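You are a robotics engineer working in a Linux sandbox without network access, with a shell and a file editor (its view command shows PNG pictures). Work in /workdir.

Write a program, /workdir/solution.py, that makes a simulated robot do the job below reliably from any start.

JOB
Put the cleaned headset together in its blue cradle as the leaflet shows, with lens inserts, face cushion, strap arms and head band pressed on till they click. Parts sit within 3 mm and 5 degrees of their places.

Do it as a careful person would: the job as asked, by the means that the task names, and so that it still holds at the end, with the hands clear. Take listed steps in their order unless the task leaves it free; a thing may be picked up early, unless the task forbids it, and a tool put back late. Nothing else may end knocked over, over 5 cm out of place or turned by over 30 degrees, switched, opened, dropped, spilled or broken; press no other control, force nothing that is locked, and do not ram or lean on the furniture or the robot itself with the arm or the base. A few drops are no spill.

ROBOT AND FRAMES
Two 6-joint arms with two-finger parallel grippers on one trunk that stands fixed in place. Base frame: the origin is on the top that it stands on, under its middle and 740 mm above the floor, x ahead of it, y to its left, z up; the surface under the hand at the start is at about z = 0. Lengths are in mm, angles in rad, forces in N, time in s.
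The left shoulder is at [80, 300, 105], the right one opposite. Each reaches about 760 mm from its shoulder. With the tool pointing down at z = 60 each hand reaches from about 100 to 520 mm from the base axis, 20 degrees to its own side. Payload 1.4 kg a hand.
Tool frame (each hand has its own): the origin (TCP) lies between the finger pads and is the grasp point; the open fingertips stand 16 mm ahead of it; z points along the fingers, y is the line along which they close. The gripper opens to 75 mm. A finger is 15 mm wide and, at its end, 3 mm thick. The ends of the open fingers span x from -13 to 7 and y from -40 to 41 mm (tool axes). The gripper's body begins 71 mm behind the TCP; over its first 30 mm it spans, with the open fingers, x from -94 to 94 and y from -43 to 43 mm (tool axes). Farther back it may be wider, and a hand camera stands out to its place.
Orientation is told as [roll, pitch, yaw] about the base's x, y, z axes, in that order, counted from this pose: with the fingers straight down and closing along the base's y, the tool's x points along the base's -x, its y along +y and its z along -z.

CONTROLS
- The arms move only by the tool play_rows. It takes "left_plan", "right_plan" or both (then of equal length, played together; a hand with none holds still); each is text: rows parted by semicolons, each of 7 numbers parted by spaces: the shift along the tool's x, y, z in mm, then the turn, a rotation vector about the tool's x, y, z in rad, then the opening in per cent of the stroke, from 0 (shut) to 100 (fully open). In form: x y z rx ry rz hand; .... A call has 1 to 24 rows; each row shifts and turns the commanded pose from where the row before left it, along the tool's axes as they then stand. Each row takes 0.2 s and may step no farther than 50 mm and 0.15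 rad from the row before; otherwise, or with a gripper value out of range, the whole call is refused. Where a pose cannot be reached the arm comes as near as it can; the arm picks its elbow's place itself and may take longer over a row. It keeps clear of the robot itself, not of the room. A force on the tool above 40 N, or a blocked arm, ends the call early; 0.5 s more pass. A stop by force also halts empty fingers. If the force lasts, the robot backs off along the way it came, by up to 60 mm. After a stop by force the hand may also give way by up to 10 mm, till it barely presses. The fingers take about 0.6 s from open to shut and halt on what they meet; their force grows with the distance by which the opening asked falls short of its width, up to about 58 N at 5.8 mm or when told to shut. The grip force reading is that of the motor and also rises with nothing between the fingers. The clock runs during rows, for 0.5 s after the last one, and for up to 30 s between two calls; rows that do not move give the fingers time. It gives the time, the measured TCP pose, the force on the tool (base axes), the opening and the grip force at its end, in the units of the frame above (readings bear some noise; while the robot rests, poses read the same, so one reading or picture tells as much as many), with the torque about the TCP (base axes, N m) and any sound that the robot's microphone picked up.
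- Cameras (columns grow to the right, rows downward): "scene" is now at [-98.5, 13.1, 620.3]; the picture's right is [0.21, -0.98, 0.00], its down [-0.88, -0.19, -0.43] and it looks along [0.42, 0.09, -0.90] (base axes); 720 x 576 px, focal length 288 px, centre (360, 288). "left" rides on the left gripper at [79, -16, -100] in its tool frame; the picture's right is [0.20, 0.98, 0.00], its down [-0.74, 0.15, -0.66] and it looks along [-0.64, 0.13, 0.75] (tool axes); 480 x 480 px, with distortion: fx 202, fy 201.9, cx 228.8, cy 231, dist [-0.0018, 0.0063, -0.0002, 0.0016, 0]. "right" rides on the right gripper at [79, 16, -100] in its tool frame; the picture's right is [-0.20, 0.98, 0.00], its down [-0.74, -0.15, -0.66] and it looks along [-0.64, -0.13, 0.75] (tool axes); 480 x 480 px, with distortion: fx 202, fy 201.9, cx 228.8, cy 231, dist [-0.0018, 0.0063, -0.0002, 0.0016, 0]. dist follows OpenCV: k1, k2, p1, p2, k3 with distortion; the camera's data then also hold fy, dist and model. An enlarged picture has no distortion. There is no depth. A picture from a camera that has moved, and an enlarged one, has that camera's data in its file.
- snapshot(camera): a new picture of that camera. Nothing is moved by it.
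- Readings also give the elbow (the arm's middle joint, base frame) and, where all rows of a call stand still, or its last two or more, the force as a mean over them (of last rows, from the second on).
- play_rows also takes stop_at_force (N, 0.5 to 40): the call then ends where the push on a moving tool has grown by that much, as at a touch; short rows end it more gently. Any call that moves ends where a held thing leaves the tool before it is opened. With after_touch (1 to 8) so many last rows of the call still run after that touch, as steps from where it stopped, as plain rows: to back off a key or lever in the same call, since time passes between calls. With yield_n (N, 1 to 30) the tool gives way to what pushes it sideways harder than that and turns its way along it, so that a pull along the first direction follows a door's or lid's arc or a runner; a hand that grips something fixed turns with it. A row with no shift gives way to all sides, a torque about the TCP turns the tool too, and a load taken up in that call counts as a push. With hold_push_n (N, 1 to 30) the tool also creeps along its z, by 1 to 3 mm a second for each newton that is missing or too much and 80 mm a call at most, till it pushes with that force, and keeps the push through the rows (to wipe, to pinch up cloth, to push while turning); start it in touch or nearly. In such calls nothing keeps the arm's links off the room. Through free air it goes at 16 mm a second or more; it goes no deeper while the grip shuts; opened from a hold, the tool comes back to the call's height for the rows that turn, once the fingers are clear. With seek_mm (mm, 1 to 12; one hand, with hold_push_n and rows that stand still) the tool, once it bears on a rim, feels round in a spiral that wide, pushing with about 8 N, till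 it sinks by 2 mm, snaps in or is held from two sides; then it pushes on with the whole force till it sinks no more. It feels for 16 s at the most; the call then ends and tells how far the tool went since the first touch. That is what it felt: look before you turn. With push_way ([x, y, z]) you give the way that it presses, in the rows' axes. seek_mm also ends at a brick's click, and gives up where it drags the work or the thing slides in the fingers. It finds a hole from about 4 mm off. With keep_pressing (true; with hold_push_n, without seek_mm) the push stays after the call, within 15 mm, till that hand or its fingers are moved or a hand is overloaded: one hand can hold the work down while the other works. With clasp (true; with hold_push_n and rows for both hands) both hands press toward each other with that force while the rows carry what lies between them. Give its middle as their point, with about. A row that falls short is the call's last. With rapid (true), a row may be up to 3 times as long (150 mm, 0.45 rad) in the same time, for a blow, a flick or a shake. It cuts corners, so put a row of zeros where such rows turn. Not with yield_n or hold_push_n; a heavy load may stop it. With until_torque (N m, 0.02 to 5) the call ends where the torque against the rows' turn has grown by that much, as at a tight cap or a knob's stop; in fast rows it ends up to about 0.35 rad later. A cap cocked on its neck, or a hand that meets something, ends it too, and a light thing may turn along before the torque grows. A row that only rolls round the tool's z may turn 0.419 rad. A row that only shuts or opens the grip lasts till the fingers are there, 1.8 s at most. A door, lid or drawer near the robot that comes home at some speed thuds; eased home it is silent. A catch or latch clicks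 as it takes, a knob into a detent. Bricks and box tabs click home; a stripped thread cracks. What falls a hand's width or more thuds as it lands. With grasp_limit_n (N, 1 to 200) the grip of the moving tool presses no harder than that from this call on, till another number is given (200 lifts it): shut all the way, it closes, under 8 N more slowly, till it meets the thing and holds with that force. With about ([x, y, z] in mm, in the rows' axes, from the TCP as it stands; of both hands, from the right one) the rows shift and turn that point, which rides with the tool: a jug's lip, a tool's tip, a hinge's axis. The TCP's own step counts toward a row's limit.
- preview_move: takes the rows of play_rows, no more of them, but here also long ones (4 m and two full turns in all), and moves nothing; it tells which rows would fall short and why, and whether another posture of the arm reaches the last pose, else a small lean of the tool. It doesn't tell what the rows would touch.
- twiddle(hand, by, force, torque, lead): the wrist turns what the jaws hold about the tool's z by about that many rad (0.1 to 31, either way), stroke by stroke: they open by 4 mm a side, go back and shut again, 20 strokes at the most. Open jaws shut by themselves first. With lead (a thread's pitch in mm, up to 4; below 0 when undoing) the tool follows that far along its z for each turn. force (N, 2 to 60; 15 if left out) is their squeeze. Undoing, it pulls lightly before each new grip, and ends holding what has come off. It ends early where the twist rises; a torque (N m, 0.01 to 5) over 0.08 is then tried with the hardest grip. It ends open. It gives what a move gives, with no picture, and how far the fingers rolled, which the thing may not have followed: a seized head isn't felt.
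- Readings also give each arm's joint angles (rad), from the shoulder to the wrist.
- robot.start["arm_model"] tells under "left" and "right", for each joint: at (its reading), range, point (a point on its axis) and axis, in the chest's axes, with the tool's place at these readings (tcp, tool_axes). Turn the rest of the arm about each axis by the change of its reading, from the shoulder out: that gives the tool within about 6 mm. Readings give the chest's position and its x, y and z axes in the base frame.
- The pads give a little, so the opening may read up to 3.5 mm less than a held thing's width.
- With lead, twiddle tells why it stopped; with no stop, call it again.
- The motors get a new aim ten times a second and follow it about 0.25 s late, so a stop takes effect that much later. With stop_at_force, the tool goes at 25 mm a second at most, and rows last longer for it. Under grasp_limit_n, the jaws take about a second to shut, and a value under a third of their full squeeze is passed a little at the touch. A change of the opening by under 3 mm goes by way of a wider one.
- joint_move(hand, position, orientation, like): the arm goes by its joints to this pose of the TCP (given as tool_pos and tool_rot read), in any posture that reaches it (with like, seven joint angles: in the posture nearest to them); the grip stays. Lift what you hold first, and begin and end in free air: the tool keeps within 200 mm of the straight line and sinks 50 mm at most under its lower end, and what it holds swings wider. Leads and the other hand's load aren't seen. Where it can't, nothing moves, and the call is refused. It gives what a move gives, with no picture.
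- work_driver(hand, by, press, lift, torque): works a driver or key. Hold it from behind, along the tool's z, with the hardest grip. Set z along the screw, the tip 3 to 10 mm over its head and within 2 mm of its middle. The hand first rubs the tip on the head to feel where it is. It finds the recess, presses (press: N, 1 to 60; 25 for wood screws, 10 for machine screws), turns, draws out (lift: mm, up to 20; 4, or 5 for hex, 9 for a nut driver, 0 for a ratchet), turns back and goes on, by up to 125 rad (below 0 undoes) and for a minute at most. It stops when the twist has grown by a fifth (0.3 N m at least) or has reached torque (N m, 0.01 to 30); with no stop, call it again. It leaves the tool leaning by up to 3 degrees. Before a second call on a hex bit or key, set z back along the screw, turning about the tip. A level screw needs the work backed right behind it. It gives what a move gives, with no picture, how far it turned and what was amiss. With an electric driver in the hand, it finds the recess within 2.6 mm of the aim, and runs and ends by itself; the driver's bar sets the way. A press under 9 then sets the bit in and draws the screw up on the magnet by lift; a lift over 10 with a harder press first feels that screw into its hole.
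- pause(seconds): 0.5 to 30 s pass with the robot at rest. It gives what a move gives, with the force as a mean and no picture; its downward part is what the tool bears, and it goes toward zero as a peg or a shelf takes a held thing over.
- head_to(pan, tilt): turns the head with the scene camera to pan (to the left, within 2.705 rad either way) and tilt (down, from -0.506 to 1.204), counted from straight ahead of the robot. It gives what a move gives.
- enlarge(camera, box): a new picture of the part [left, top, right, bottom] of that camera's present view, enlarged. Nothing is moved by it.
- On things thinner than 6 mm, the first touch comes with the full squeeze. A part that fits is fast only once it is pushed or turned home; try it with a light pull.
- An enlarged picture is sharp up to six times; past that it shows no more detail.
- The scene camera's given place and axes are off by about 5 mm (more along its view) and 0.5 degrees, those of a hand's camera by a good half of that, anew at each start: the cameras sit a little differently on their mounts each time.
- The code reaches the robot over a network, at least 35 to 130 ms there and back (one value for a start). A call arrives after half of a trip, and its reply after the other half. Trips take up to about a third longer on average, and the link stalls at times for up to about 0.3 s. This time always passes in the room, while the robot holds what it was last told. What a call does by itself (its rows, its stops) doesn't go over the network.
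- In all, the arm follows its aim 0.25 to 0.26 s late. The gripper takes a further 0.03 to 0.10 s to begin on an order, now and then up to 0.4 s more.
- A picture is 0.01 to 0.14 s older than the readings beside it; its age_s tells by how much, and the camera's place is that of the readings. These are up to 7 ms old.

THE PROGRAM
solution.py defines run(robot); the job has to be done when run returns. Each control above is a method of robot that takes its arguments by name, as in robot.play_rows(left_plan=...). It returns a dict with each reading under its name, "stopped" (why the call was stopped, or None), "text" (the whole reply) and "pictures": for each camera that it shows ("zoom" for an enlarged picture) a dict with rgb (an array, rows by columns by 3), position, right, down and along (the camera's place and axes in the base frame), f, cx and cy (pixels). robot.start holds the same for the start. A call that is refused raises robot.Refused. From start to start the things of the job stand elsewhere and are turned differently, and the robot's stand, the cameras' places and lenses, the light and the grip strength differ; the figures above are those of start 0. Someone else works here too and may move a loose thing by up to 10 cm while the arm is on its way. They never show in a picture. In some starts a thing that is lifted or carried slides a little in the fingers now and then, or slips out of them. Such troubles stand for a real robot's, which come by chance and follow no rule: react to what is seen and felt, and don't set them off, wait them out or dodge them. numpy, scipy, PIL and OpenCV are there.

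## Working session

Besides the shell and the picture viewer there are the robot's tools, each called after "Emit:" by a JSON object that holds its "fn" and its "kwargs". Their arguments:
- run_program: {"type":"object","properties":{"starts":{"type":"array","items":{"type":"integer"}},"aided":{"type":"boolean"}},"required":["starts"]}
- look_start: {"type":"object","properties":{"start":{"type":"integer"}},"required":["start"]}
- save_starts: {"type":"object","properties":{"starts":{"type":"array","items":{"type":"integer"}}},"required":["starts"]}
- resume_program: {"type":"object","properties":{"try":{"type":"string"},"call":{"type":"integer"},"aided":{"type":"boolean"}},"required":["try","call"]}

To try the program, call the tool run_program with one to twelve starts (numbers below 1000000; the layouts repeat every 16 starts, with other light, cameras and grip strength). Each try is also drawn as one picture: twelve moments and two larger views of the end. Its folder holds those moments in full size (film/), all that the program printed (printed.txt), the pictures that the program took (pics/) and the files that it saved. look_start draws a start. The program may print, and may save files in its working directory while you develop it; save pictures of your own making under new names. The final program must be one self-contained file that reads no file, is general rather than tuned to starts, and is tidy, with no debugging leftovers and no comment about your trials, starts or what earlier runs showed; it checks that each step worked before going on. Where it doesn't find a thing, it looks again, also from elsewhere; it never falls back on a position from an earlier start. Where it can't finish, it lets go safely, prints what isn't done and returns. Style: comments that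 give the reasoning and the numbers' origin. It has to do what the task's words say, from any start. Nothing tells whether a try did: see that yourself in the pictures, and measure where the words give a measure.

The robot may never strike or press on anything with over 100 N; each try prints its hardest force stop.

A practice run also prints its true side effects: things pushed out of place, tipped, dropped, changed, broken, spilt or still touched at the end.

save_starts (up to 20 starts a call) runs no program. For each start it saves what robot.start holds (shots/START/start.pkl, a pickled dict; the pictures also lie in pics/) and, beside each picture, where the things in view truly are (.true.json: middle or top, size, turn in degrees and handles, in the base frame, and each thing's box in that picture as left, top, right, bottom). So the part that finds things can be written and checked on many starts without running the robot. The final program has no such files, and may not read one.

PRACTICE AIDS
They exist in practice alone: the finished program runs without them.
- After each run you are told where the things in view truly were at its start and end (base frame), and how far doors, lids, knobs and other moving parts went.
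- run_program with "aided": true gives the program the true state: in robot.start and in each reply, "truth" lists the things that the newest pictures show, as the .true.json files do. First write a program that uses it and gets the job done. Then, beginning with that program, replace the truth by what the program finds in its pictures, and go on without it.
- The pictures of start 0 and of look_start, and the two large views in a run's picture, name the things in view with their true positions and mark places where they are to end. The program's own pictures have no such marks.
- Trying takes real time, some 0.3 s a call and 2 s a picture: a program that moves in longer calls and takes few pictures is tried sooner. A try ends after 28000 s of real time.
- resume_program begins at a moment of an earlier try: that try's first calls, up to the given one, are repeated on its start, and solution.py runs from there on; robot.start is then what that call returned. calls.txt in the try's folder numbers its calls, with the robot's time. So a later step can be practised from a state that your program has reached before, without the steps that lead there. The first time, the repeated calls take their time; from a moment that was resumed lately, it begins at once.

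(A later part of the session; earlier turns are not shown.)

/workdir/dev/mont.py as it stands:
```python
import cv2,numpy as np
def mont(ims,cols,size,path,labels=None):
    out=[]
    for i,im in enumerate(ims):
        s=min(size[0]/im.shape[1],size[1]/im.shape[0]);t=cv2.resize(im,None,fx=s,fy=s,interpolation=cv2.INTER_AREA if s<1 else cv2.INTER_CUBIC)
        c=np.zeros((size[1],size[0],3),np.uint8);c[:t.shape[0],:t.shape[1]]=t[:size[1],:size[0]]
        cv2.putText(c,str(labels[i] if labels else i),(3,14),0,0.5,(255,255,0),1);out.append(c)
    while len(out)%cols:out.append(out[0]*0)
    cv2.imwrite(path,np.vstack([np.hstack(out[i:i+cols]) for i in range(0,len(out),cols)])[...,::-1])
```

```bash
cd /workdir && cat src/80_job.py
```

```text
# ---------------------------------------------------------------------------
# The job
# ---------------------------------------------------------------------------


class Job:
    def __init__(self, robot):
        self.robot, self.scene = robot, Scene(robot)
        self.planner = Planner(self.scene)

    # ----- moving through free air

    def travel(self, arm, goal):
        arm.recall(goal)
        arm.follow(Room(self.scene, arm, arm.held).route(arm.q, goal))
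        if arm.adrift:
            arm.anchor()
            arm.adrift = False

    def swing(self, arm, goal):
        if np.abs(arm.q - goal).max() < 0.1:
            return
        if self.scene.known:
            self.travel(arm, goal)
        else:
            arm.follow(np.linspace(arm.q, goal, 12)[1:])

    def park(self):
        for arm in self.scene.arms:
            self.swing(arm, PARKED)

    def approach(self, arm, tool, target):
        """Come down to a tool pose, given as a function, looking at the target on the way.

        The first look is taken 30 mm clear of everything, since till then the hand's place is unsure.
        """
        room, q = Room(self.scene, arm, arm.held), inverse(arm.side, tool())
        lift = max(np.arange(0.06, 0.45, 0.03),
                   key=lambda by: min(room.gaps(arm_spheres(arm.side, lifted(q, by), arm.load())).min(), 30) - 10 * by)
        self.travel(arm, lifted(q, lift))
        arm.way_out = arm.tool.local
        for doubt, end in ((7, lift / 2), (2, 0)) if lift > 0.13 else ((7, 0),):
            if target:
                self.scene.sight(arm, target, doubt)
            arm.follow(np.linspace(arm.q, lifted(inverse(arm.side, tool()), end), 6)[1:])

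    def withdraw(self, arm):
        way_out, arm.way_out = arm.way_out, None
        if way_out is not None:
            arm.line(way_out, 6)

    # ----- finding

    def get_ready(self):
        """Fold the arms out of the head's sight, find everything, and let each hand take its bearings on the cradle."""
        for arm in self.scene.arms:
            up = lifted(arm.q, 0.3)
            arm.follow(np.vstack([np.linspace(arm.q, up, 5)[1:], np.linspace(up, np.r_[up[0], FOLDED], 10)[1:]]))
            self.scene.calibrate(arm)
        self.park()
        self.find([self.scene.cradle], [None])
        self.find(self.scene.parts, [None], False)
        for arm in self.scene.arms:
            x, y, _ = self.scene.cradle.world[:3, 3] - arm_base(arm.side)
            self.swing(arm, np.r_[np.clip(-SIDES[arm.side] * np.arctan2(y, x) - 0.3, -0.8, 0.7), FOLDED])
            with contextlib.suppress(Setback):
                self.scene.sight(arm, self.scene.cradle, 10)
            self.park()

    def find(self, wanted, eyes, insist=True):
        """Look for the wanted things, and while one is missing again with the arms swung elsewhere."""
        scene = self.scene
        for lookout in [PARKED] + LOOKOUTS:
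            if all(thing in scene.known for thing in wanted):
                break
            for arm in scene.arms:
                with contextlib.suppress(Setback):
                    self.swing(arm, lookout)
            for eye in eyes:
                if any(thing not in scene.known for thing in wanted):
                    scene.look_round(eye)
        self.park()
        lacking = [thing.name for thing in wanted if thing not in scene.known]
        if lacking and insist:
            raise Setback("not found: " + ", ".join(lacking))

    # ----- taking up

    def pick(self, arm, part, grasp):
        """Grip the part; tells the tool's pose there."""
        scene = self.scene
        turn = Room(scene, arm, part).best_turn(part, lying(part.world), grasp)[1]
        part.local = part.local @ turn

        def tool(back=np.eye(4)):
            return part.world @ grasp.tool @ back

        arm.opening, arm.latched = grasp.opening, False
        self.approach(arm, lambda: tool(BACK_OFF), part)
        arm.way_out = tool(BACK_OFF)
        for back in (5, 0):
            scene.sight(arm, part, 2)
            arm.line(tool(pose(-back * Z)), 6)
        if arm.trim(tool(), [PAD], 1.0, 3) > 3.5:  # half the room beside each finger
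            raise Setback(f"the fingers do not get round the {part.name}")
        origin = arm.tool.local
        with contextlib.suppress(Setback):  # on a stop by force the hand backs off, and the opening tells if the part came
            arm.grip(0)
            origin = arm.tool.local
        # The pads give by up to 3.5 mm; on a strap they may have caught the collar, which is 6 mm thicker.
        if not max(grasp.width - 4.5, 2) < arm.reading("width") < grasp.width + 7:
            arm.grip(grasp.opening)
            scene.forget(part)
            raise Setback(f"the fingers missed the {part.name}")
        # The pads centre and square what they grip. Along them and about their axis it stays as it was seen.
        off = twist(pose(-PAD) @ inv(origin) @ part.world @ grasp.tool @ pose(PAD)) * [1, 0, 1, 0, 1, 0]
        part.parent, part.local = arm.tool, pose(PAD) @ pose(off[:3], off[3:]) @ pose(-PAD) @ inv(grasp.tool)
        part.askew = False
        arm.held, arm.way_out = part, raised(arm.tool.local, LIFT)
        return origin

    # ----- putting down

    def put(self, arm, grasp, place):
        """Bring the held part to a place, and if that is its seat press it home."""
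        part = arm.held
        strain, turn = Room(self.scene, arm, part).best_turn(part, place, Grasp(inv(part.local), grasp.width), 0.02)
        if strain == np.inf:
            raise Setback(f"the {part.name} cannot be put there as it lies in the fingers")
        goal = Place(place.local @ turn, place.parent, place.entry)
        if place.parent:
            self.fit_on(arm, goal)
        else:
            self.set_down(arm, self.tool_over(arm, goal, 0), 12)
        if place in part.seats:
            self.press(arm, goal)
        if self.miss(arm, goal)[1] > (min(goal.entry / 2, 8) if place.parent else UNSEEN):
            raise Setback(f"the {part.name} has stopped too high to be let go")

    def leave(self, arm, place):
        """Let the held part go at its place, if it has one, and note whether it is home."""
        part = arm.held
        home = place in part.seats and self.home(arm, place)
        if place:
            part.parent, part.local, part.doubt = None, place.world, 2 if place.parent else 8
        else:
            self.scene.forget(part)
        arm.held, arm.way_out = None, None
        with contextlib.suppress(Setback):
            arm.ease()
        arm.way_out = arm.tool.local @ BACK_OFF
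        try:
            arm.grip(min(arm.reading("width") + 15, STROKE))
            self.withdraw(arm)
        except Setback as setback:
            self.recover(setback)
        if place in part.seats:
            # Only a catch that still holds with the hand off counts. Otherwise the part is loose, and is gripped anew.
            if not (arm.latched if part.has_catch else home):
                raise Setback(f"the {part.name} did not go home")
            part.seat = place
            part.ride(self.scene.visor)

    def tool_over(self, arm, goal, height):
        return raised(goal.world, height) @ inv(arm.held.local)

    def miss(self, arm, goal):
        """How far the held part's mates are from their places: sideways, and the highest one's height."""
        off = apply(arm.held.world, arm.held.mates) - apply(goal.world, arm.held.mates)
        return norm(off[:, :2]).max(), off[:, 2].max()

    def lower(self, arm, tool, depth):
        """Go down the upright through a tool pose till something stops the hand, at most to this depth under it.

        A step is 6 mm, so what is met is pressed with about 6 N.
        """
        height = (arm.tool.local - tool)[2, 3]
        while height > 1 - depth and not arm.latched:
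            arm.line(raised(tool, max(height - 6, -depth - 1)), 3, False)
            before, height = height, (arm.tool.local - tool)[2, 3]
            if height > before - 1.5:
                return

    def set_down(self, arm, tool, clearance):
        self.approach(arm, lambda: raised(tool, clearance), None)
        self.lower(arm, tool, 25)

    def fit_on(self, arm, goal):
        """Line the part up just over its guides, then lower it on them."""
        scene, part, target = self.scene, arm.held, goal.lineage()[-1]
        self.approach(arm, lambda: self.tool_over(arm, goal, goal.entry + 7), target)
        scene.sight(arm, target, 2)
        for _ in range(4):
            if arm.trim(self.tool_over(arm, goal, goal.entry + 3), apply(part.local, part.mates), 0.7) > 5:
                raise Setback(f"something keeps the {part.name} from its place")
            scene.sight(arm, target, 1, True)
            if self.miss(arm, goal)[0] < 1:  # the guides' chamfers take up about 2 mm
                break
        arm.way_out = self.tool_over(arm, goal, goal.entry + 8)
        # Till the guides have it, it goes down turned as it is: a joint that stands still adds no scatter.
        shift = (apply(goal.world, part.mates) - apply(part.world, part.mates)).mean(0)
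        self.lower(arm, pose(shift + (goal.entry - 3) * Z) @ arm.tool.local, 0)
        self.lower(arm, self.tool_over(arm, goal, 0), 0)
        if not arm.latched:
            arm.ease()  # a catch that took during the look would go unheard
        if not arm.latched:
            scene.sight(arm, target, 1.5, True)
            aside, above = self.miss(arm, goal)
            if aside > (5 if above < goal.entry - 3.5 else 1.5):  # beside a guide, or on top of one
                raise Setback(f"the {part.name} did not slip on")

    def home(self, arm, goal):
        """Whether the held part has clicked or, if it has no catch, lies flat."""
        return arm.latched if arm.held.has_catch else self.miss(arm, goal)[1] < 1.5

    def press(self, arm, goal):
        """Press ever harder till the part is home; tells whether it is. The catches mostly take at 4 to 9 N."""
        if not self.home(arm, goal):
            arm.line(raised(arm.tool.local, -4), 3, False)  # takes up the joints' friction
        aim, middle = arm.aim, apply(arm.held.world, arm.held.mates).mean(0)
        for force in range(4, 29, 4):
            if not self.home(arm, goal):
                arm.send([aim + arm.lean(-force * Z, middle)])
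        if not self.home(arm, goal):
            arm.ease()
            self.scene.sight(arm, self.scene.cradle, 1.5, True)
        return self.home(arm, goal)

    # ----- the whole

    def recover(self, setback):
        """Find out whether the hands still hold what they did, and take them out of tight places."""
        print(setback)
        for arm in self.scene.arms:
            with contextlib.suppress(Setback):
                if arm.held:
                    arm.send([], rest=4)
                    if arm.reading("width") < 2:
                        self.scene.forget(arm.held)
                        arm.held = None
                self.withdraw(arm)

    def deliver(self, arm, grasp, place, origin):
        """Put the held part in its place; failing that, where it can be gripped anew; failing that, back."""
        part = arm.held
        for attempt in range(8):
            try:
                if attempt == 0 and self.scene.seats_under(part) and self.press(arm, place):
                    break  # it had been left loose on its seat
                self.withdraw(arm)
                if attempt < 6:
                    self.scene.feel(arm)
                    if attempt >= 4:
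                        as_held = {(arm, Grasp(inv(part.local), grasp.width)): 0}
                        place = self.planner.stopover(part, as_held, self.scene.free_seats(part))[2]
                    self.put(arm, grasp, place)
                else:
                    place = None
                    self.set_down(arm, origin, LIFT)
                break
            except Setback as setback:
                if arm.latched:  # lifted now, it would take the visor with it
                    break
                self.recover(setback)
                if not arm.held:
                    return
        self.leave(arm, place)

    def install(self, like):
        """Fit one of these like parts, or bring it a stage nearer."""
        scene = self.scene
        self.park()
        scene.review()
        self.find(like, [None] + scene.arms)
        part, arm, grasp, place = self.planner.plan(like)
        self.planner.tries[arm, grasp] += 1
        try:
            origin = self.pick(arm, part, grasp)
        except Setback:
            self.planner.tries[arm, grasp] += 4 * (part in scene.known)  # if the part is there, the grasp is at fault
            raise
        self.deliver(arm, grasp, place, origin)

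    def work(self):
        self.get_ready()
        for name in dict.fromkeys(part.name for part in self.scene.parts):
            for attempt in itertools.count():
                like = [part for part in self.scene.parts if part.name == name and not part.seat]
                if not like:
                    break
                if attempt == 10:
                    raise Setback(f"the {name} will not go on, and the later parts must wait for it")
                try:
                    self.install(like)
                except Setback as setback:
                    self.recover(setback)


def run(robot):
    job = Job(robot)
    for step in (job.work, job.park):
        try:
            step()
        except Setback as setback:
            job.recover(setback)
    undone = [part.name for part in job.scene.parts if not part.seat]
    print("Not fitted: " + ", ".join(undone) if undone else "The headset is together.")
```

```bash
cd /workdir && cat src/77_plan.py; cat dev/brief.sh; dev/brief.sh 029_start85 | cut -c1-200 | tail -70
```

```text
# ---------------------------------------------------------------------------
# Planning: which arm, which grasp, which way
# ---------------------------------------------------------------------------

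WALL = 380  # the wall stands farther than this behind the visor
BACK_OFF = pose(-35 * Z)  # from a grasp to where the fingers are clear of the part
LIFT = 28  # takes a strap out of its slot, which is 22 mm deep
FOLDED = np.array([-0.45, 1.9, 1.3, np.pi / 2, 0])  # an arm without its first joint; the hand is then 175 mm up
STOOPED = np.array([-0.6, 1.97, 1.45, np.pi / 2, 0])  # as high, but its camera sees the table round the arm's own foot
PARKED = np.r_[-0.25, FOLDED]
LOOKOUTS = ([np.r_[swing, FOLDED] for swing in (0.7, -1.1)] + [np.r_[swing, STOOPED] for swing in (-0.9, 0, 0.9)]
            + [np.r_[swing, FOLDED] for swing in (0.2, -0.7)])
UNSEEN = 25  # how far a hand may be from where it is read, before it has looked
DETOUR = 9  # the cost of setting a part down on the way, against that of an awkward grasp


def lifted(q, by):
    """The arm swung up at the shoulder, which unlike a straight lift never runs the wrist into its stop."""
    return q - [0, by, 0, 0, 0, 0]


def lying(T):
    """The place of a part that is to be taken up: it has to go straight up by LIFT."""
    return Place(T, None, LIFT - 8)


class Room:
    """What an arm has to keep clear of, with the other arm parked or where it is."""

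    def __init__(self, scene, arm, without=None, parked=False):
        other = scene.arms[arm is scene.arms[0]]
        self.arm, self.side = arm, arm.side
        spheres = arm_spheres(other.side, PARKED if parked else other.q, other.load())
        self.robot = np.vstack([BODY, spheres + [0, 0, 0, 25]])
        self.to_cradle = inv(scene.cradle.world)
        self.headset = np.vstack([apply(thing.world, thing.cloud[::40]) for thing in scene.group(scene.cradle)])
        self.tree = cKDTree(np.vstack([apply(thing.world, thing.cloud) for thing in scene.known if thing is not without]))

    def gaps(self, spheres, berth=0):
        """Each sphere's distance from the nearest thing, less a berth. The links come first, as from arm_spheres."""
        centres = spheres[..., :3]
        robot = norm(centres[..., None, :] - self.robot[:, :3]) - self.robot[:, 3]
        robot[..., :len(LINKS), :len(FEET)] = np.inf  # the links stand on a foot
        things = self.tree.query(centres, distance_upper_bound=100)[0] - berth
        wall = WALL - apply(self.to_cradle, centres)[..., 1]
        return np.minimum.reduce([things, wall, centres[..., 2], robot.min(-1)]) - spheres[..., 3]

    def handling(self, place, turn, grasp, margin=0.06):
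        """How awkward it is to take up or put down a part at a place; inf if it cannot be done.

        Joints near their ends count, and things near the arm. The margin in rad is for the bias
        that is yet to be seen and for the command's lead. On the way in and out it may be less.
        """
        tool, hand = place.world @ turn @ grasp.tool, hand_spheres(self.side, grasp.width + 6)
        if (apply(tool, hand[:, :3])[:, 2] < hand[:, 3]).any():  # the quickest test comes first: the table
            return np.inf
        qs = [inverse(self.side, T) for T in (tool, tool @ BACK_OFF, raised(tool, place.entry + 8))]
        leeways = [leeway(q - self.arm.bias) for q in qs]
        if leeways[0] < margin or min(leeways) < margin - 0.04:
            return np.inf
        spheres = np.array([arm_spheres(self.side, q, hand) for q in qs])
        gaps = self.gaps(spheres, 0 if place.entry else UNSEEN)  # on the bare table there is nothing to take a sight on
        if gaps.min() < 0:
            return np.inf
        # The fingertips are placed by sight; farther from them an error of angle adds up.
        wanted = np.minimum(1.5 + 0.12 * norm(spheres[0, :, :3] - apply(tool, PAD)), 30)
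        strain = max(0, 0.25 - min(leeways)) * 12 + max(0, (wanted - gaps).max()) / 3
        if place.parent:  # a seat is found by sight, so the hand's camera has to see enough of the headset
            seen = apply(inv(raised(tool, place.entry) @ self.arm.camera.local), self.headset)
            strain += max(0, 4 - 16 * np.mean(np.abs(seen[:, :2]).max(1) < 1.05 * seen[:, 2]))
        return strain

    def best_turn(self, part, place, grasp, margin=0.06):
        return min(((self.handling(place, turn, grasp, margin), turn) for turn in part.turns), key=first)

    def route(self, start, goal):
        """Joint angles from start to goal: the shortest of some ways up, across and down that keeps 30 mm clear."""
        def folded(q, posture):
            return np.r_[q[0], posture, q[4:]]

        def tucked(q, posture):
            return np.r_[q[0], posture, np.pi / 2, 0]

        def travel(way):
            return norm(np.diff(way, axis=0) * LEVERS)

        postures = [(-0.1, 1.7, 1.25), (-0.45, 1.9, 1.3), (-0.3, 1.5, 1.35), (-0.7, 2.0, 1.2), (-0.7, 1.6, 1.35),
                    (0.1, 1.2, 1.35), (-0.9, 2.3, 1.3)]
        ways = [[start, lifted(start, a), lifted(goal, b), goal] for a, b in itertools.product((0, 0.12, 0.3, 0.5), repeat=2)]
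        ways += [[start, lifted(start, a), form(start, p), form(goal, p), lifted(goal, b), goal]
                 for a, b in itertools.product((0, 0.2), repeat=2) for p in postures for form in (folded, tucked)]
        hand = self.arm.load()
        ends = self.gaps(np.array([arm_spheres(self.side, q, hand) for q in (start, goal)]))
        best = (np.inf, None)
        for way in sorted(ways, key=lambda way: travel(way).sum()):
            if any(leeway(q) < min(0.06, leeway(start), leeway(goal)) for q in way):
                continue
            path = np.vstack([np.linspace(a, b, int(length / 22) + 2)[1:]
                              for a, b, length in zip(way, way[1:], travel(way)) if length > 0] + [goal])
            spheres = np.array([arm_spheres(self.side, q, hand) for q in np.vstack([start, path])])
            # Near its ends the path need only be as clear as they are.
            wanted = np.minimum.reduce([np.full(spheres.shape[:2], 30.0)]
                                       + [gap - 3 + 0.3 * norm(spheres[..., :3] - end[:, :3])
                                          for gap, end in zip(ends, spheres[[0, -1]])])
            short = (wanted - self.gaps(spheres)).max()
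            if short <= 0:
                return path
            if short < best[0]:
                best = (short, path)
        if best[0] > 18:
            raise Setback(f"{self.side} arm: no clear way")
        return best[1]


class Planner:
    def __init__(self, scene):
        self.scene = scene
        self.tries = collections.Counter()  # by arm and grasp, so that a second try is a different one

    def rooms(self, part):
        return {arm: Room(self.scene, arm, part, True) for arm in self.scene.arms}

    def options(self, part, place, rooms):
        """The strain of each arm and grasp that can handle the part at a place."""
        strains = {(arm, grasp): room.best_turn(part, place, grasp)[0] + (grasp.cost + self.tries[arm, grasp]) / 2
                   for arm, room in rooms.items() for grasp in part.holds}
        return {key: strain for key, strain in strains.items() if strain < np.inf}

    def direct(self, part):
        """For each free seat the cost of the best way straight there, and its arm and grasp."""
        rooms, plans = self.rooms(part), {}
        takes = self.options(part, lying(part.world), rooms)
        for seat in self.scene.free_seats(part):
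            puts = self.options(part, seat, rooms)
            plans[seat] = min([(takes[key] + puts[key], key) for key in takes if key in puts] + [(np.inf, None)], key=first)
        return plans

    def plan(self, parts):
        """Which of these like parts to take, with which arm and grasp, and where to."""
        plans = []
        for part in parts:
            for seat, (cost, key) in self.direct(part).items():
                before, part.local = part.local, seat.world
                later = sum(min(DETOUR, *map(first, self.direct(other).values())) for other in parts if other is not part)
                part.local = before
                # Other things being equal, the harder one goes first, while there is more room.
                plans.append((min(cost, DETOUR) + 1.01 * later, cost, part, key, seat))
        for _, cost, part, key, seat in sorted(plans, key=first):
            if cost > DETOUR and not self.scene.seats_under(part):
                takes = self.options(part, lying(part.world), self.rooms(part))
                with contextlib.suppress(Setback):  # it has to gain something, or it could be chosen over and over
                    return part, *self.stopover(part, takes, [seat], cost - 3)
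            if key:
                return part, *key, seat
        raise Setback(f"the {parts[0].name} cannot be brought to its place")

    def stops(self, part):
        """Where a part can be set down for a new grip: on bare wood, and a strap also in the rack."""
        scene = self.scene
        # A gap in the wood as narrow as a part is the part itself, or its shadow; the known things are checked below.
        bare = cv2.morphologyEx(np.uint8(scene.bare), cv2.MORPH_CLOSE, np.ones((15, 15), np.uint8))
        inside = cv2.distanceTransform(bare, cv2.DIST_L2, 3) * CELL
        room, places = Room(scene, scene.arms[0], part, True), scene.free_slots(part)
        yaws = np.arange(12 if len(part.turns) < 12 else 1) * np.pi / 6
        for x, y, yaw, rest in itertools.product(range(140, 480, 55), range(-495, 500, 55), yaws, part.rests):
            T = pose([x, y, 0], yaw * Z) @ rest
            points = apply(T, part.spheres[::4, :3])
            i, j = np.round((points[:, :2] - TABLE[0, 0]) / CELL).astype(int).T
            if (inside[i, j].min() > 30 and room.tree.query(points, distance_upper_bound=50)[0].min() > 30
                    and (norm(points[:, None] - BODY[:, :3]) - BODY[:, 3]).min() > 20):
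                places.append(Place(T))
        return places

    def stopover(self, part, takes, seats, dearest=np.inf):
        """With which of these arms and grasps to set the part down, and where, so that it can be taken on to a seat."""
        rooms, best = self.rooms(part), (dearest, None)
        onward = [option for seat in seats for option in self.options(part, seat, rooms).items()]

        def easiest(options, place, margin, limit):
            choice = None
            for (arm, grasp), strain in sorted(options, key=lambda option: option[1]):
                if strain < limit:
                    strain += rooms[arm].best_turn(part, place, grasp, margin)[0]
                if strain < limit:
                    limit, choice = strain, (arm, grasp)
            return limit, choice

        for stop in self.stops(part):
            way = norm(stop.world[:2, 3] - part.world[:2, 3]) / 300
            down, bringer = easiest(takes.items(), stop, 0.06, best[0] - way)
            if bringer:
                up, fetcher = easiest(onward, lying(stop.world), 0.12, best[0] - way - down)
                if fetcher:
                    best = (way + down + up, (*bringer, stop))
        if not best[1]:
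            raise Setback(f"no place to set the {part.name} down")
        return best[1]


#!/bin/sh
# brief.sh RUN_startN : the log without failed confirms and reviews of other things
grep -v "False\|hidden\|^ look_round\|^zoom\|^  fit \|lowered\|   miss" /workdir/runs/$1/log.txt | awk '/^==/{p=1} p' | grep -v "confirm.*\(lens\|spacer\|cushion\|band\)" | sed 's/  */ /g; s/\[ /[/g; s/ F \[.*clicks/ /; s/real.*//' | cut -c1-${2:-130}
 sight [85] 1 blo88 arm96 arm91 | [0.1 -0.2 -0.5 -0. 0. 0. ] 
 sight [86] 1 blo88 arm96 arm96 | [0.2 -0.4 1.5 0.2 -0. -0. ] 
 held 5.0 off plan [0.1 0. -1.2 -0. 0.4 -0. ]
 feel [87] 2 arm97 | [0. 0. 0. 0. 0. 0.] [-0.4 -0. 0. -0.1 -1.3 0.2]
 sight [88] 2 arm96 cra90 vis80 ban67 cus96 fra93 ins89 ins90 | [0.3 -1.5 0.5 0.3 0.3 0.4] [-0. 0. -0. 0. -0. -0.]
 sight [89] 2 arm96 cra92 vis74 ban73 cus94 fra95 ins87 ins86 | [-0.6 0.9 -0.9 -0.1 0.1 -0.3] [-0. 0. -0. 0. -0. 0.]
 sight [90] 2 arm96 cra87 vis83 ban76 cus93 fra96 ins83 ins84 | [-0.3 0.5 -1.5 0.1 -0. -0.1] [-0. 0. -0. -0. 0. 0.]
 trim left [0.5 0.3 -0.5] leeway 0.15
 sight [91, 92] 2 cra91/94 vis86/72 ban80 cus95/96 fra100/94 ins87/91 ins82/90 arm95/98 | [-0. -0. -0.2 0.1 -0. -0.1] [-0.1 0.1 0.
 trim left [-0.2 0.4 0.5] leeway 0.15
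 sight [93, 94] 2 cra87/93 vis84/72 ban81 cus93/96 fra96/100 ins85/89 ins84/87 arm92/97 | [0.1 0.4 0.4 -0. -0.1 -0. ] [-0.2 0. 0.1
 sight [95, 96] 2 cra91/95 vis74/71 ban85 cus97/96 fra93/98 ins91/88 ins89/83 arm95/97 | [0.1 -1.6 0.2 -0.1 -0.1 0.3] [0.1 0. -0.1
 >> 451.8 heard snap
 press off [-0.3 0.6 -0.3 0.4 0.1 -0. ]  True t 451.8
 confirm [98] head strap arm True [100] [264.9 -6. 7.6 -55.3] from guess 0
== strap arm [264.9 -6. -55.3] right w 6 lean 58 seat [320.9 156.4 23.1 -90.1] t 460.1 
 sight [99] 1 cra95 vis73 ban95 blo90 arm87 cus85 fra0 | [4.6 2.2 0.8 0.2 0.6 -0.6] 
 sight [100] 3 cra95 vis77 ban94 blo88 arm82 cus79 fra100 | [-0.1 -1.5 0.4 -0.2 -0.1 0.1] 
 sight [101] 1 cra98 vis85 ban95 blo83 arm83 cus83 fra100 | [0.5 1. -0.7 -0.2 0.1 -0.2] 
 held 5.0 off plan [0. 0. -0.9 -0. 0.1 0. ]
 feel [102] 3 arm86 | [0. 0. 0. 0. 0. 0.] [-0.3 -0.1 -1. 0.1 -1.7 0.4]
 sight [103, 104] FAIL 3 ban89 arm92/0 cra95 vis70 ins90 ins0 fra88 cus97 arm94 | [0. 0. 0. 0. 0. 0.] [-0. -0. -0. 0. 0. -0.]
the cradle is not seen where it should be
 feel [105] 2 arm91 | [0. 0. 0. 0. 0. 0.] [0.1 0.2 -0.2 0. 0.1 -0.3]
 sight [106, 107] FAIL 3 ban93 arm92/0 cra95 vis70 ins92 ins0 fra95 cus97 arm95 | [0. 0. 0. 0. 0. 0.] [0. 0. 0. -0. -0. 0.]
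the cradle is not seen where it should be
 feel [108] 2 arm89 | [0. 0. 0. 0. 0. 0.] [0.2 0.1 -0.2 0.1 0.4 0. ]
 sight [109, 110] FAIL 3 ban93 arm89/0 cra95 vis72 ins92 ins0 fra93 cus97 arm91 | [0. 0. 0. 0. 0. 0.] [-0. 0. 0. -0. -0. 0.]
the cradle is not seen where it should be
 feel [111] 2 arm90 | [0. 0. 0. 0. 0. 0.] [0. 0. -0.1 0.1 -0.1 0. ]
 sight [112, 113] FAIL 4 ban93 arm87/0 cra94 vis73 ins92 ins0 fra92 cus97 arm95 | [0. 0. 0. 0. 0. 0.] [0. 0. 0. -0. -0. 0.]
the cradle is not seen where it should be
 feel [114] 2 arm90 | [0. 0. 0. 0. 0. 0.] [0. -0. -0.1 -0. -0. -0. ]
 sight [115, 116] 3 cra87 vis67 ban92 cus88 fra94 ins0 arm86/94 blo71 | [1.5 -1.3 1.3 -0.2 -0.1 -0.3] [-0.1 -0. 0.1 0. -0.3 0.1]
 sight [117] 2 arm89 cra93 vis75 ban94 blo89 cus84 fra0 | [-1. -0.3 -0.4 0.1 0.1 0.2] [-0. 0. 0. 0. -0. 0.]
 trim left [-0.1 -0.1 1.2] leeway 0.89
 sight [118, 119] 2 cra89 vis77 ban94 blo88/93 cus83 fra0 arm92/0 | [0.2 -0. 0.1 -0. 0. 0. ] [-0.3 -0. 0.3 0.1 -0.4 0.1]
 sight [120, 121] 2 cra96 vis71 ban95 blo88/94 cus76 fra0 arm93/0 | [-0.3 -0. -0.4 0.1 -0. -0. ] [-0.1 0. 0.1 0.1 -0. 0. ]
 sight [122, 123] 2 cra93 vis87 ban95 blo85/94 cus65 fra0 arm88/0 | [0. 0.5 0. 0. 0.1 -0. ] [0. -0. -0.1 0.1 0.1 0. ]
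 confirm [125] head strap arm True [90] [234.6 40.6 7.8 -52.5] from guess 1
== strap arm [234.6 40.6 -52.5] right w 22 lean 44 seat [320.7 156.3 23.4 -90.2] t 559.5 
 sight [126] 1 cra76 vis80 blo95 arm88 cus86 fra0 | [1.7 -0.2 0.5 -0.6 1. 0.8] 
 sight [127] 1 cra80 vis83 blo92 arm85 cus67 | [-1.6 0.6 0.3 -0.2 0.2 -0.3] 
 sight [128] 1 cra80 vis81 blo88 arm95 cus79 | [1.8 -0.3 -1. 0.1 0.1 0.2] 
 held 26.4 off plan [-0.8 0. -1.2 0. -0. 0. ]
 feel [129] 2 arm94 | [0. 0. 0. 0. 0. 0.] [-0.6 -0.1 -1.1 0.2 1.4 -0.2]
 sight [130] 2 arm93 cra87 vis98 arm0 cus88 fra88 ins96 ins0 | [2.3 4.1 1.4 -0.7 -0. -0.5] [0. 0. -0. -0.1 0. 0.1]
 sight [131] 2 arm96 cra85 vis87 arm0 cus89 fra96 ins0 ins0 | [-2.3 0.9 0.5 -0.2 0.1 0.1] [0. -0. -0. -0. 0. 0.]
 sight [132] 2 arm96 cra87 vis92 arm0 cus87 fra92 ins0 | [0.3 -1. -0.5 0.2 0.3 0.2] [-0. -0. -0. 0. 0. -0.]
 trim left [0.3 -0.1 -0.9] leeway 0.63
 sight [133, 134] 2 cra85/95 vis88/72 arm0/96 cus85/98 fra96/94 ins0/92 arm97/100 ins93 | [0.2 -0. -0.1 -0.1 -0.1 -0.1] [0.3 0.1 -
 sight [135, 136] 2 cra94/95 vis84/69 arm0/98 cus86/98 fra95/94 ins0/93 arm97/100 ins92 | [1.2 -0.8 -0.2 0.1 0.1 0.1] [-0.2 0.2 -0
 >> 614.7 heard snap
 press off [1.5 0.4 -0.8 0.8 0.8 0.1]  True t 614.7
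== head band [436.7 5.3 -107.7] left w 61.8 lean 36 seat [320.7 247.8 121.8 -90.2] t 628.8 
 sight [138] 1 ban93 | [1. 4.8 1.2 -0.6 0.1 0.5] 
 sight [139] 1 ban95 | [-0.9 0.6 -0.5 -0.1 -0.2 0.1] 
 sight [140] 1 ban96 | [-0.2 -1.3 -0.7 0.1 0.2 -0. ] 
 held 62.8 off plan [3.1 0. 0.6 -0. 0.8 -0. ]
 feel [141] 2 ban92 | [0. 0. 0. 0. 0. 0.] [-1.4 0.3 0.3 0.1 -0.6 -0.2]
 sight [142, 143] 2 cra0/92 vis0/68 arm100/98 arm93/96 cus97/96 fra100/90 ins0/86 ins91/93 ban93/98 | [2.7 0.5 2.5 -0.6 -0. 0.5] [
 sight [144] 2 ban89 cra0 vis0 arm97 arm94 cus97 fra93 ins80 ins80 | [-1.6 0.5 -1. -0.1 0.1 -0.1] [0. -0. 0. 0. 0. 0.]
 trim left [0.6 -0. -0. -0.3 0. -0.4] leeway 0.34
 sight [145, 146] 2 cra0/91 vis0/70 arm98/100 arm100/0 cus96/96 fra0/91 ins81/87 ins80/90 ban95/96 | [-0.1 0.1 0.1 0.2 0. -0.1] [0
 trim left [0.7 0.5 -0.4 -0. 0.5 -0.1] leeway 0.34
 sight [147, 148] 2 cra0/90 vis0/69 arm97/98 arm98/0 cus97/97 fra0/88 ins81/90 ins82/90 ban93/97 | [0.1 0.1 0. 0. 0. 0. ] [0. 0.1 
 >> 686.7 heard snap
 fit_on off [0.7 -0.6 -0.1 0.1 -0.1 -0.2]  True t 686.7
 press off [0.7 -0.6 -0.1 0.1 -0.1 -0.2]  True t 686.7
The headset is together.
```

```bash
cd /workdir && cat dev/m.py | head -30; python dev/m.py 029_start85 102,103,104,106 2 600
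```

```text
import sys,glob,cv2
sys.path.insert(0,'/workdir/dev')
from mont import mont
run=glob.glob(f'/workdir/runs/{sys.argv[1]}*')[0];ids=[]
for a in sys.argv[2].split(','):
    p=a.split('-');ids+=list(range(int(p[0]),int(p[-1])+1))
cols=int(sys.argv[3]) if len(sys.argv)>3 else 4;sz=int(sys.argv[4]) if len(sys.argv)>4 else 400
mont([cv2.imread(f'{run}/o{i:03d}.jpg')[...,::-1] for i in ids],cols,(sz,sz),'/workdir/pics/v.png',ids)
```

View /workdir/pics/v.png

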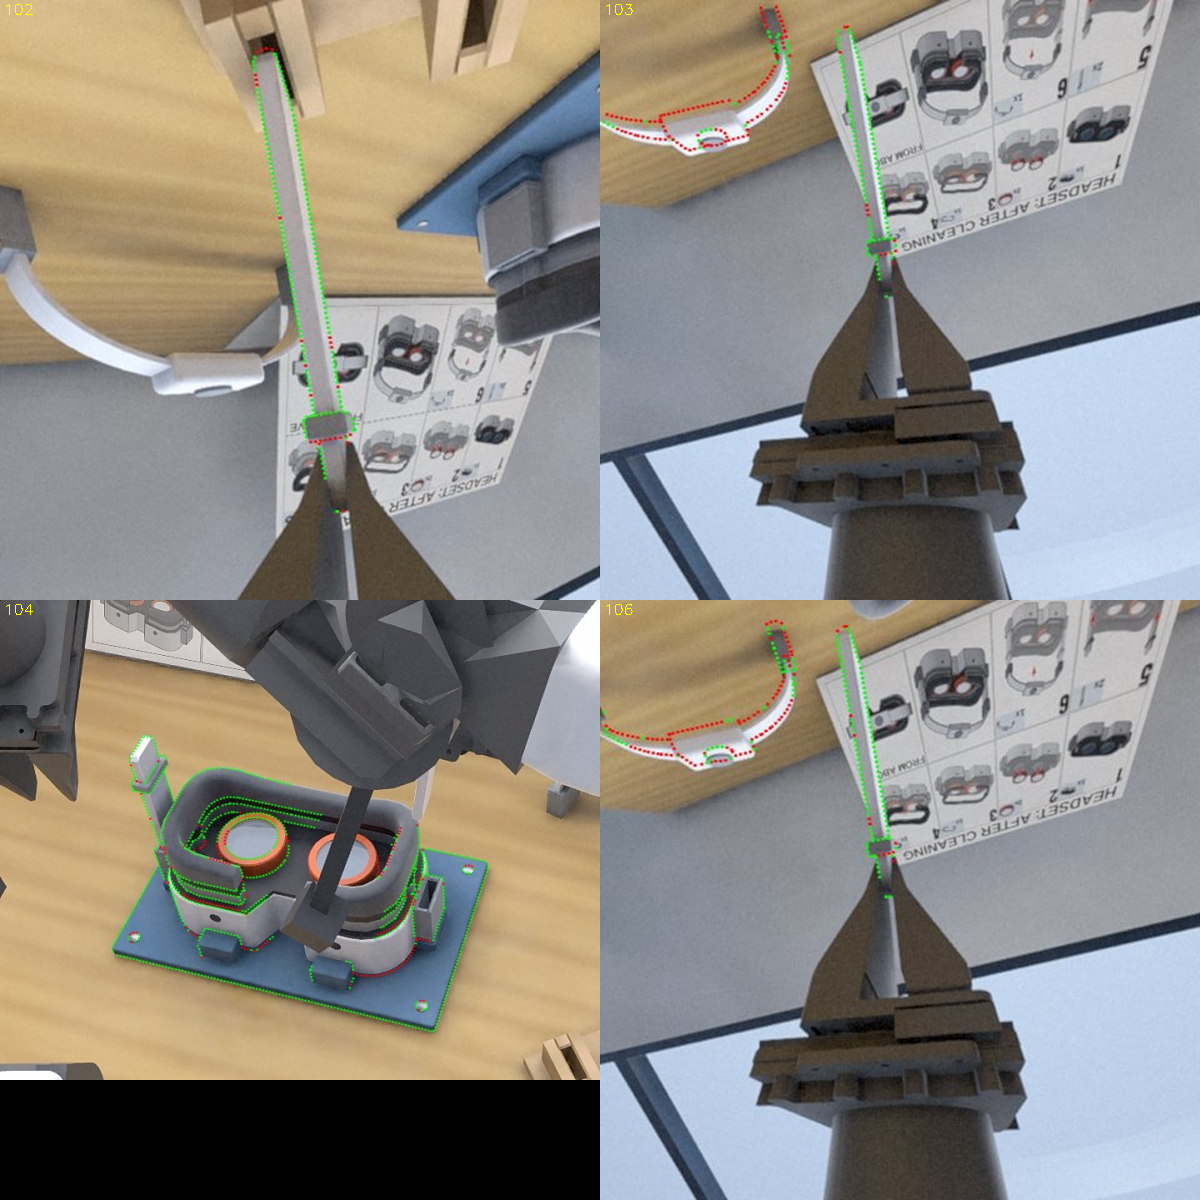

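```bash
cd /workdir && dev/brief.sh 029_start58 170 | grep -n -B14 -A14 "did not slip" | cut -c1-190; grep -h -i "stop" runs/029_start6[01]/log.txt runs/029_start85/log.txt | cut -c1-200 | head
```

```text
74- confirm [94] head strap arm True [98] [312.3 -153.3 8.3 -64.9] from guess 1
75-== strap arm [312.3 -153.3 -64.9] right w 6 lean 26 seat [310. -34.1 23.2 -89.6] t 408.1 
76- sight [95] 1 cra97 blo84 arm97 | [2. -3.4 -0.9 0.6 -0.5 -0.1] 
77- sight [96] 1 cra100 blo88 arm97 | [0.3 -0.3 0.1 -0.3 0.3 0.1] 
78- sight [97] 1 cra98 blo92 arm94 | [0.3 -1.9 -0.5 -0.1 0.1 0.1] 
79- held 5.0 off plan [1.2 0. 0.3 0. 0. 0. ]
80- feel [98] 2 arm96 | [0. 0. 0. 0. 0. 0.] [-0.2 0.2 0. -0.2 0.3 0.5]
81- sight [99] 3 arm87 cra97 vis86 blo80 arm91 cus87 fra100 ins85 ins90 | [3.5 1.4 0.9 0.5 0.4 -0.4] [0. 0. 0. -0. 0. -0.]
82- sight [100] 2 arm91 cra97 vis86 blo78 arm81 cus93 fra96 ins91 ins86 | [-0.6 0.4 -0.2 0.1 0.2 -0.1] [-0. 0. -0. -0. -0. 0.]
83- sight [101] 2 arm89 cra100 vis79 blo77 arm0 cus94 fra83 ins86 ins89 | [-2. -1.5 0.9 -0.1 0.1 0.4] [-0. -0. -0. 0. 0. -0.]
84- sight [102, 103] 2 cra100/98 vis78/84 blo74 arm0/89 cus94/96 fra89/97 ins87/90 ins90/95 arm87/0 | [0.1 0. 0.5 -0.1 0.3 0.1] [0. 0. -0. 0. 0.3 -0. ]
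85- sight [104, 105] 2 cra100/98 vis79/85 blo80 cus94/96 fra96/95 ins87/90 ins88/95 arm87/0 arm89 | [0.2 -0. -0. -0.1 0.2 -0.1] [-0. 0. -0. 0. 0.1 -0. ]
86- sight [106, 107] 2 cra100/98 vis78/86 blo84 cus94/96 fra89/95 ins86/90 ins90/96 arm90/0 arm90 | [-0.3 0.1 0.2 0. 0.1 0.1] [0. 0. -0. 0. 0.1 -0. ]
87- sight [108, 109] 3 cra100/98 vis78/86 blo75 cus94/97 fra92/94 ins85/88 ins89/93 arm88/0 arm90 | [0.2 -0. -0.1 0. -0. 0. ] [-0.3 0. 0.4 0.1 -2.1 -0.5]
88:the strap arm did not slip on
89- feel [110] 2 arm95 | [0. 0. 0. 0. 0. 0.] [0. -0. 0.1 -0.1 -0.1 0.1]
90- sight [111] 3 arm87 cra97 vis86 blo75 arm90 cus92 fra0 ins90 ins88 | [0.2 0.8 -0.6 0. -0.2 -0.3] [-0. 0. -0. -0. -0. 0.]
91- sight [112] 2 arm92 cra97 vis85 blo80 arm87 cus94 fra98 ins90 ins87 | [-1.2 0.3 0.1 -0.3 0.5 0.3] [-0. -0. -0. -0. 0. -0.]
92- sight [113] 2 arm91 cra98 vis79 blo73 arm0 cus94 fra93 ins88 ins91 | [-1.3 -2. 1.1 0. 0.3 0.2] [-0. -0. -0. 0. 0. -0.]
93- sight [114, 115] 2 cra100/98 vis78/87 blo93 arm0/90 cus95/96 fra89/95 ins90/89 ins90/97 arm92/0 | [-0.7 -0.2 0.4 0. 0. 0.1] [-0. 0. -0.1 -0. 0.1 -0. ]
94- >> 481.7 heard snap
95- fit_on off [-0.5 0.3 1. -0.1 -0.1 -0. ]  True t 481.7
96- press off [-0.5 0.3 1. -0.1 -0.1 -0. ]  True t 481.7
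97-== head band [371.2 -341.9 -26.5] right w 33.5 lean 36 seat [309.4 57.4 121.6 -89.5] t 495.4 
98- sight [117] 1 ban98 | [4.3 -5.9 -1.6 -0.2 0.3 0. ] 
99- sight [118] 1 ban98 | [1. -0.1 1.4 -0.2 0.1 0.2] 
100- sight [119] 1 ban92 | [0.3 -0. 0.2 -0.1 0.1 0.1] 
101- held 33.4 off plan [-0.3 0. -0.3 0. 0.1 0. ]
102- feel [120] 2 ban94 | [0. 0. 0. 0. 0. 0.] [0.4 -0.4 -0.4 0.1 -0.2 0.7]
zoom keys ['stopped', 'text', '1.01 times; it has an f, cx and cy of its own', 'pictures']
== spacer frame [ 381.8  256.2 -134.1] left w 7.7 lean 0 STOP [360. 275.   0. -90.] t 163.5 real 230
zoom keys ['stopped', 'text', '1.01 times; it has an f, cx and cy of its own', 'pictures']
== face cushion [ 374.6 -227.8   19.1] right w 12.6 lean 0 STOP [ 360. -275.    0.  -90.] t 233.2 real 295
zoom keys ['stopped', 'text', '1.01 times; it has an f, cx and cy of its own', 'pictures']
== face cushion [ 260.7 -206.6   29.8] right w 12.6 lean 0 STOP [ 250. -165.    0.  -30.] t 259.8 real 294
```

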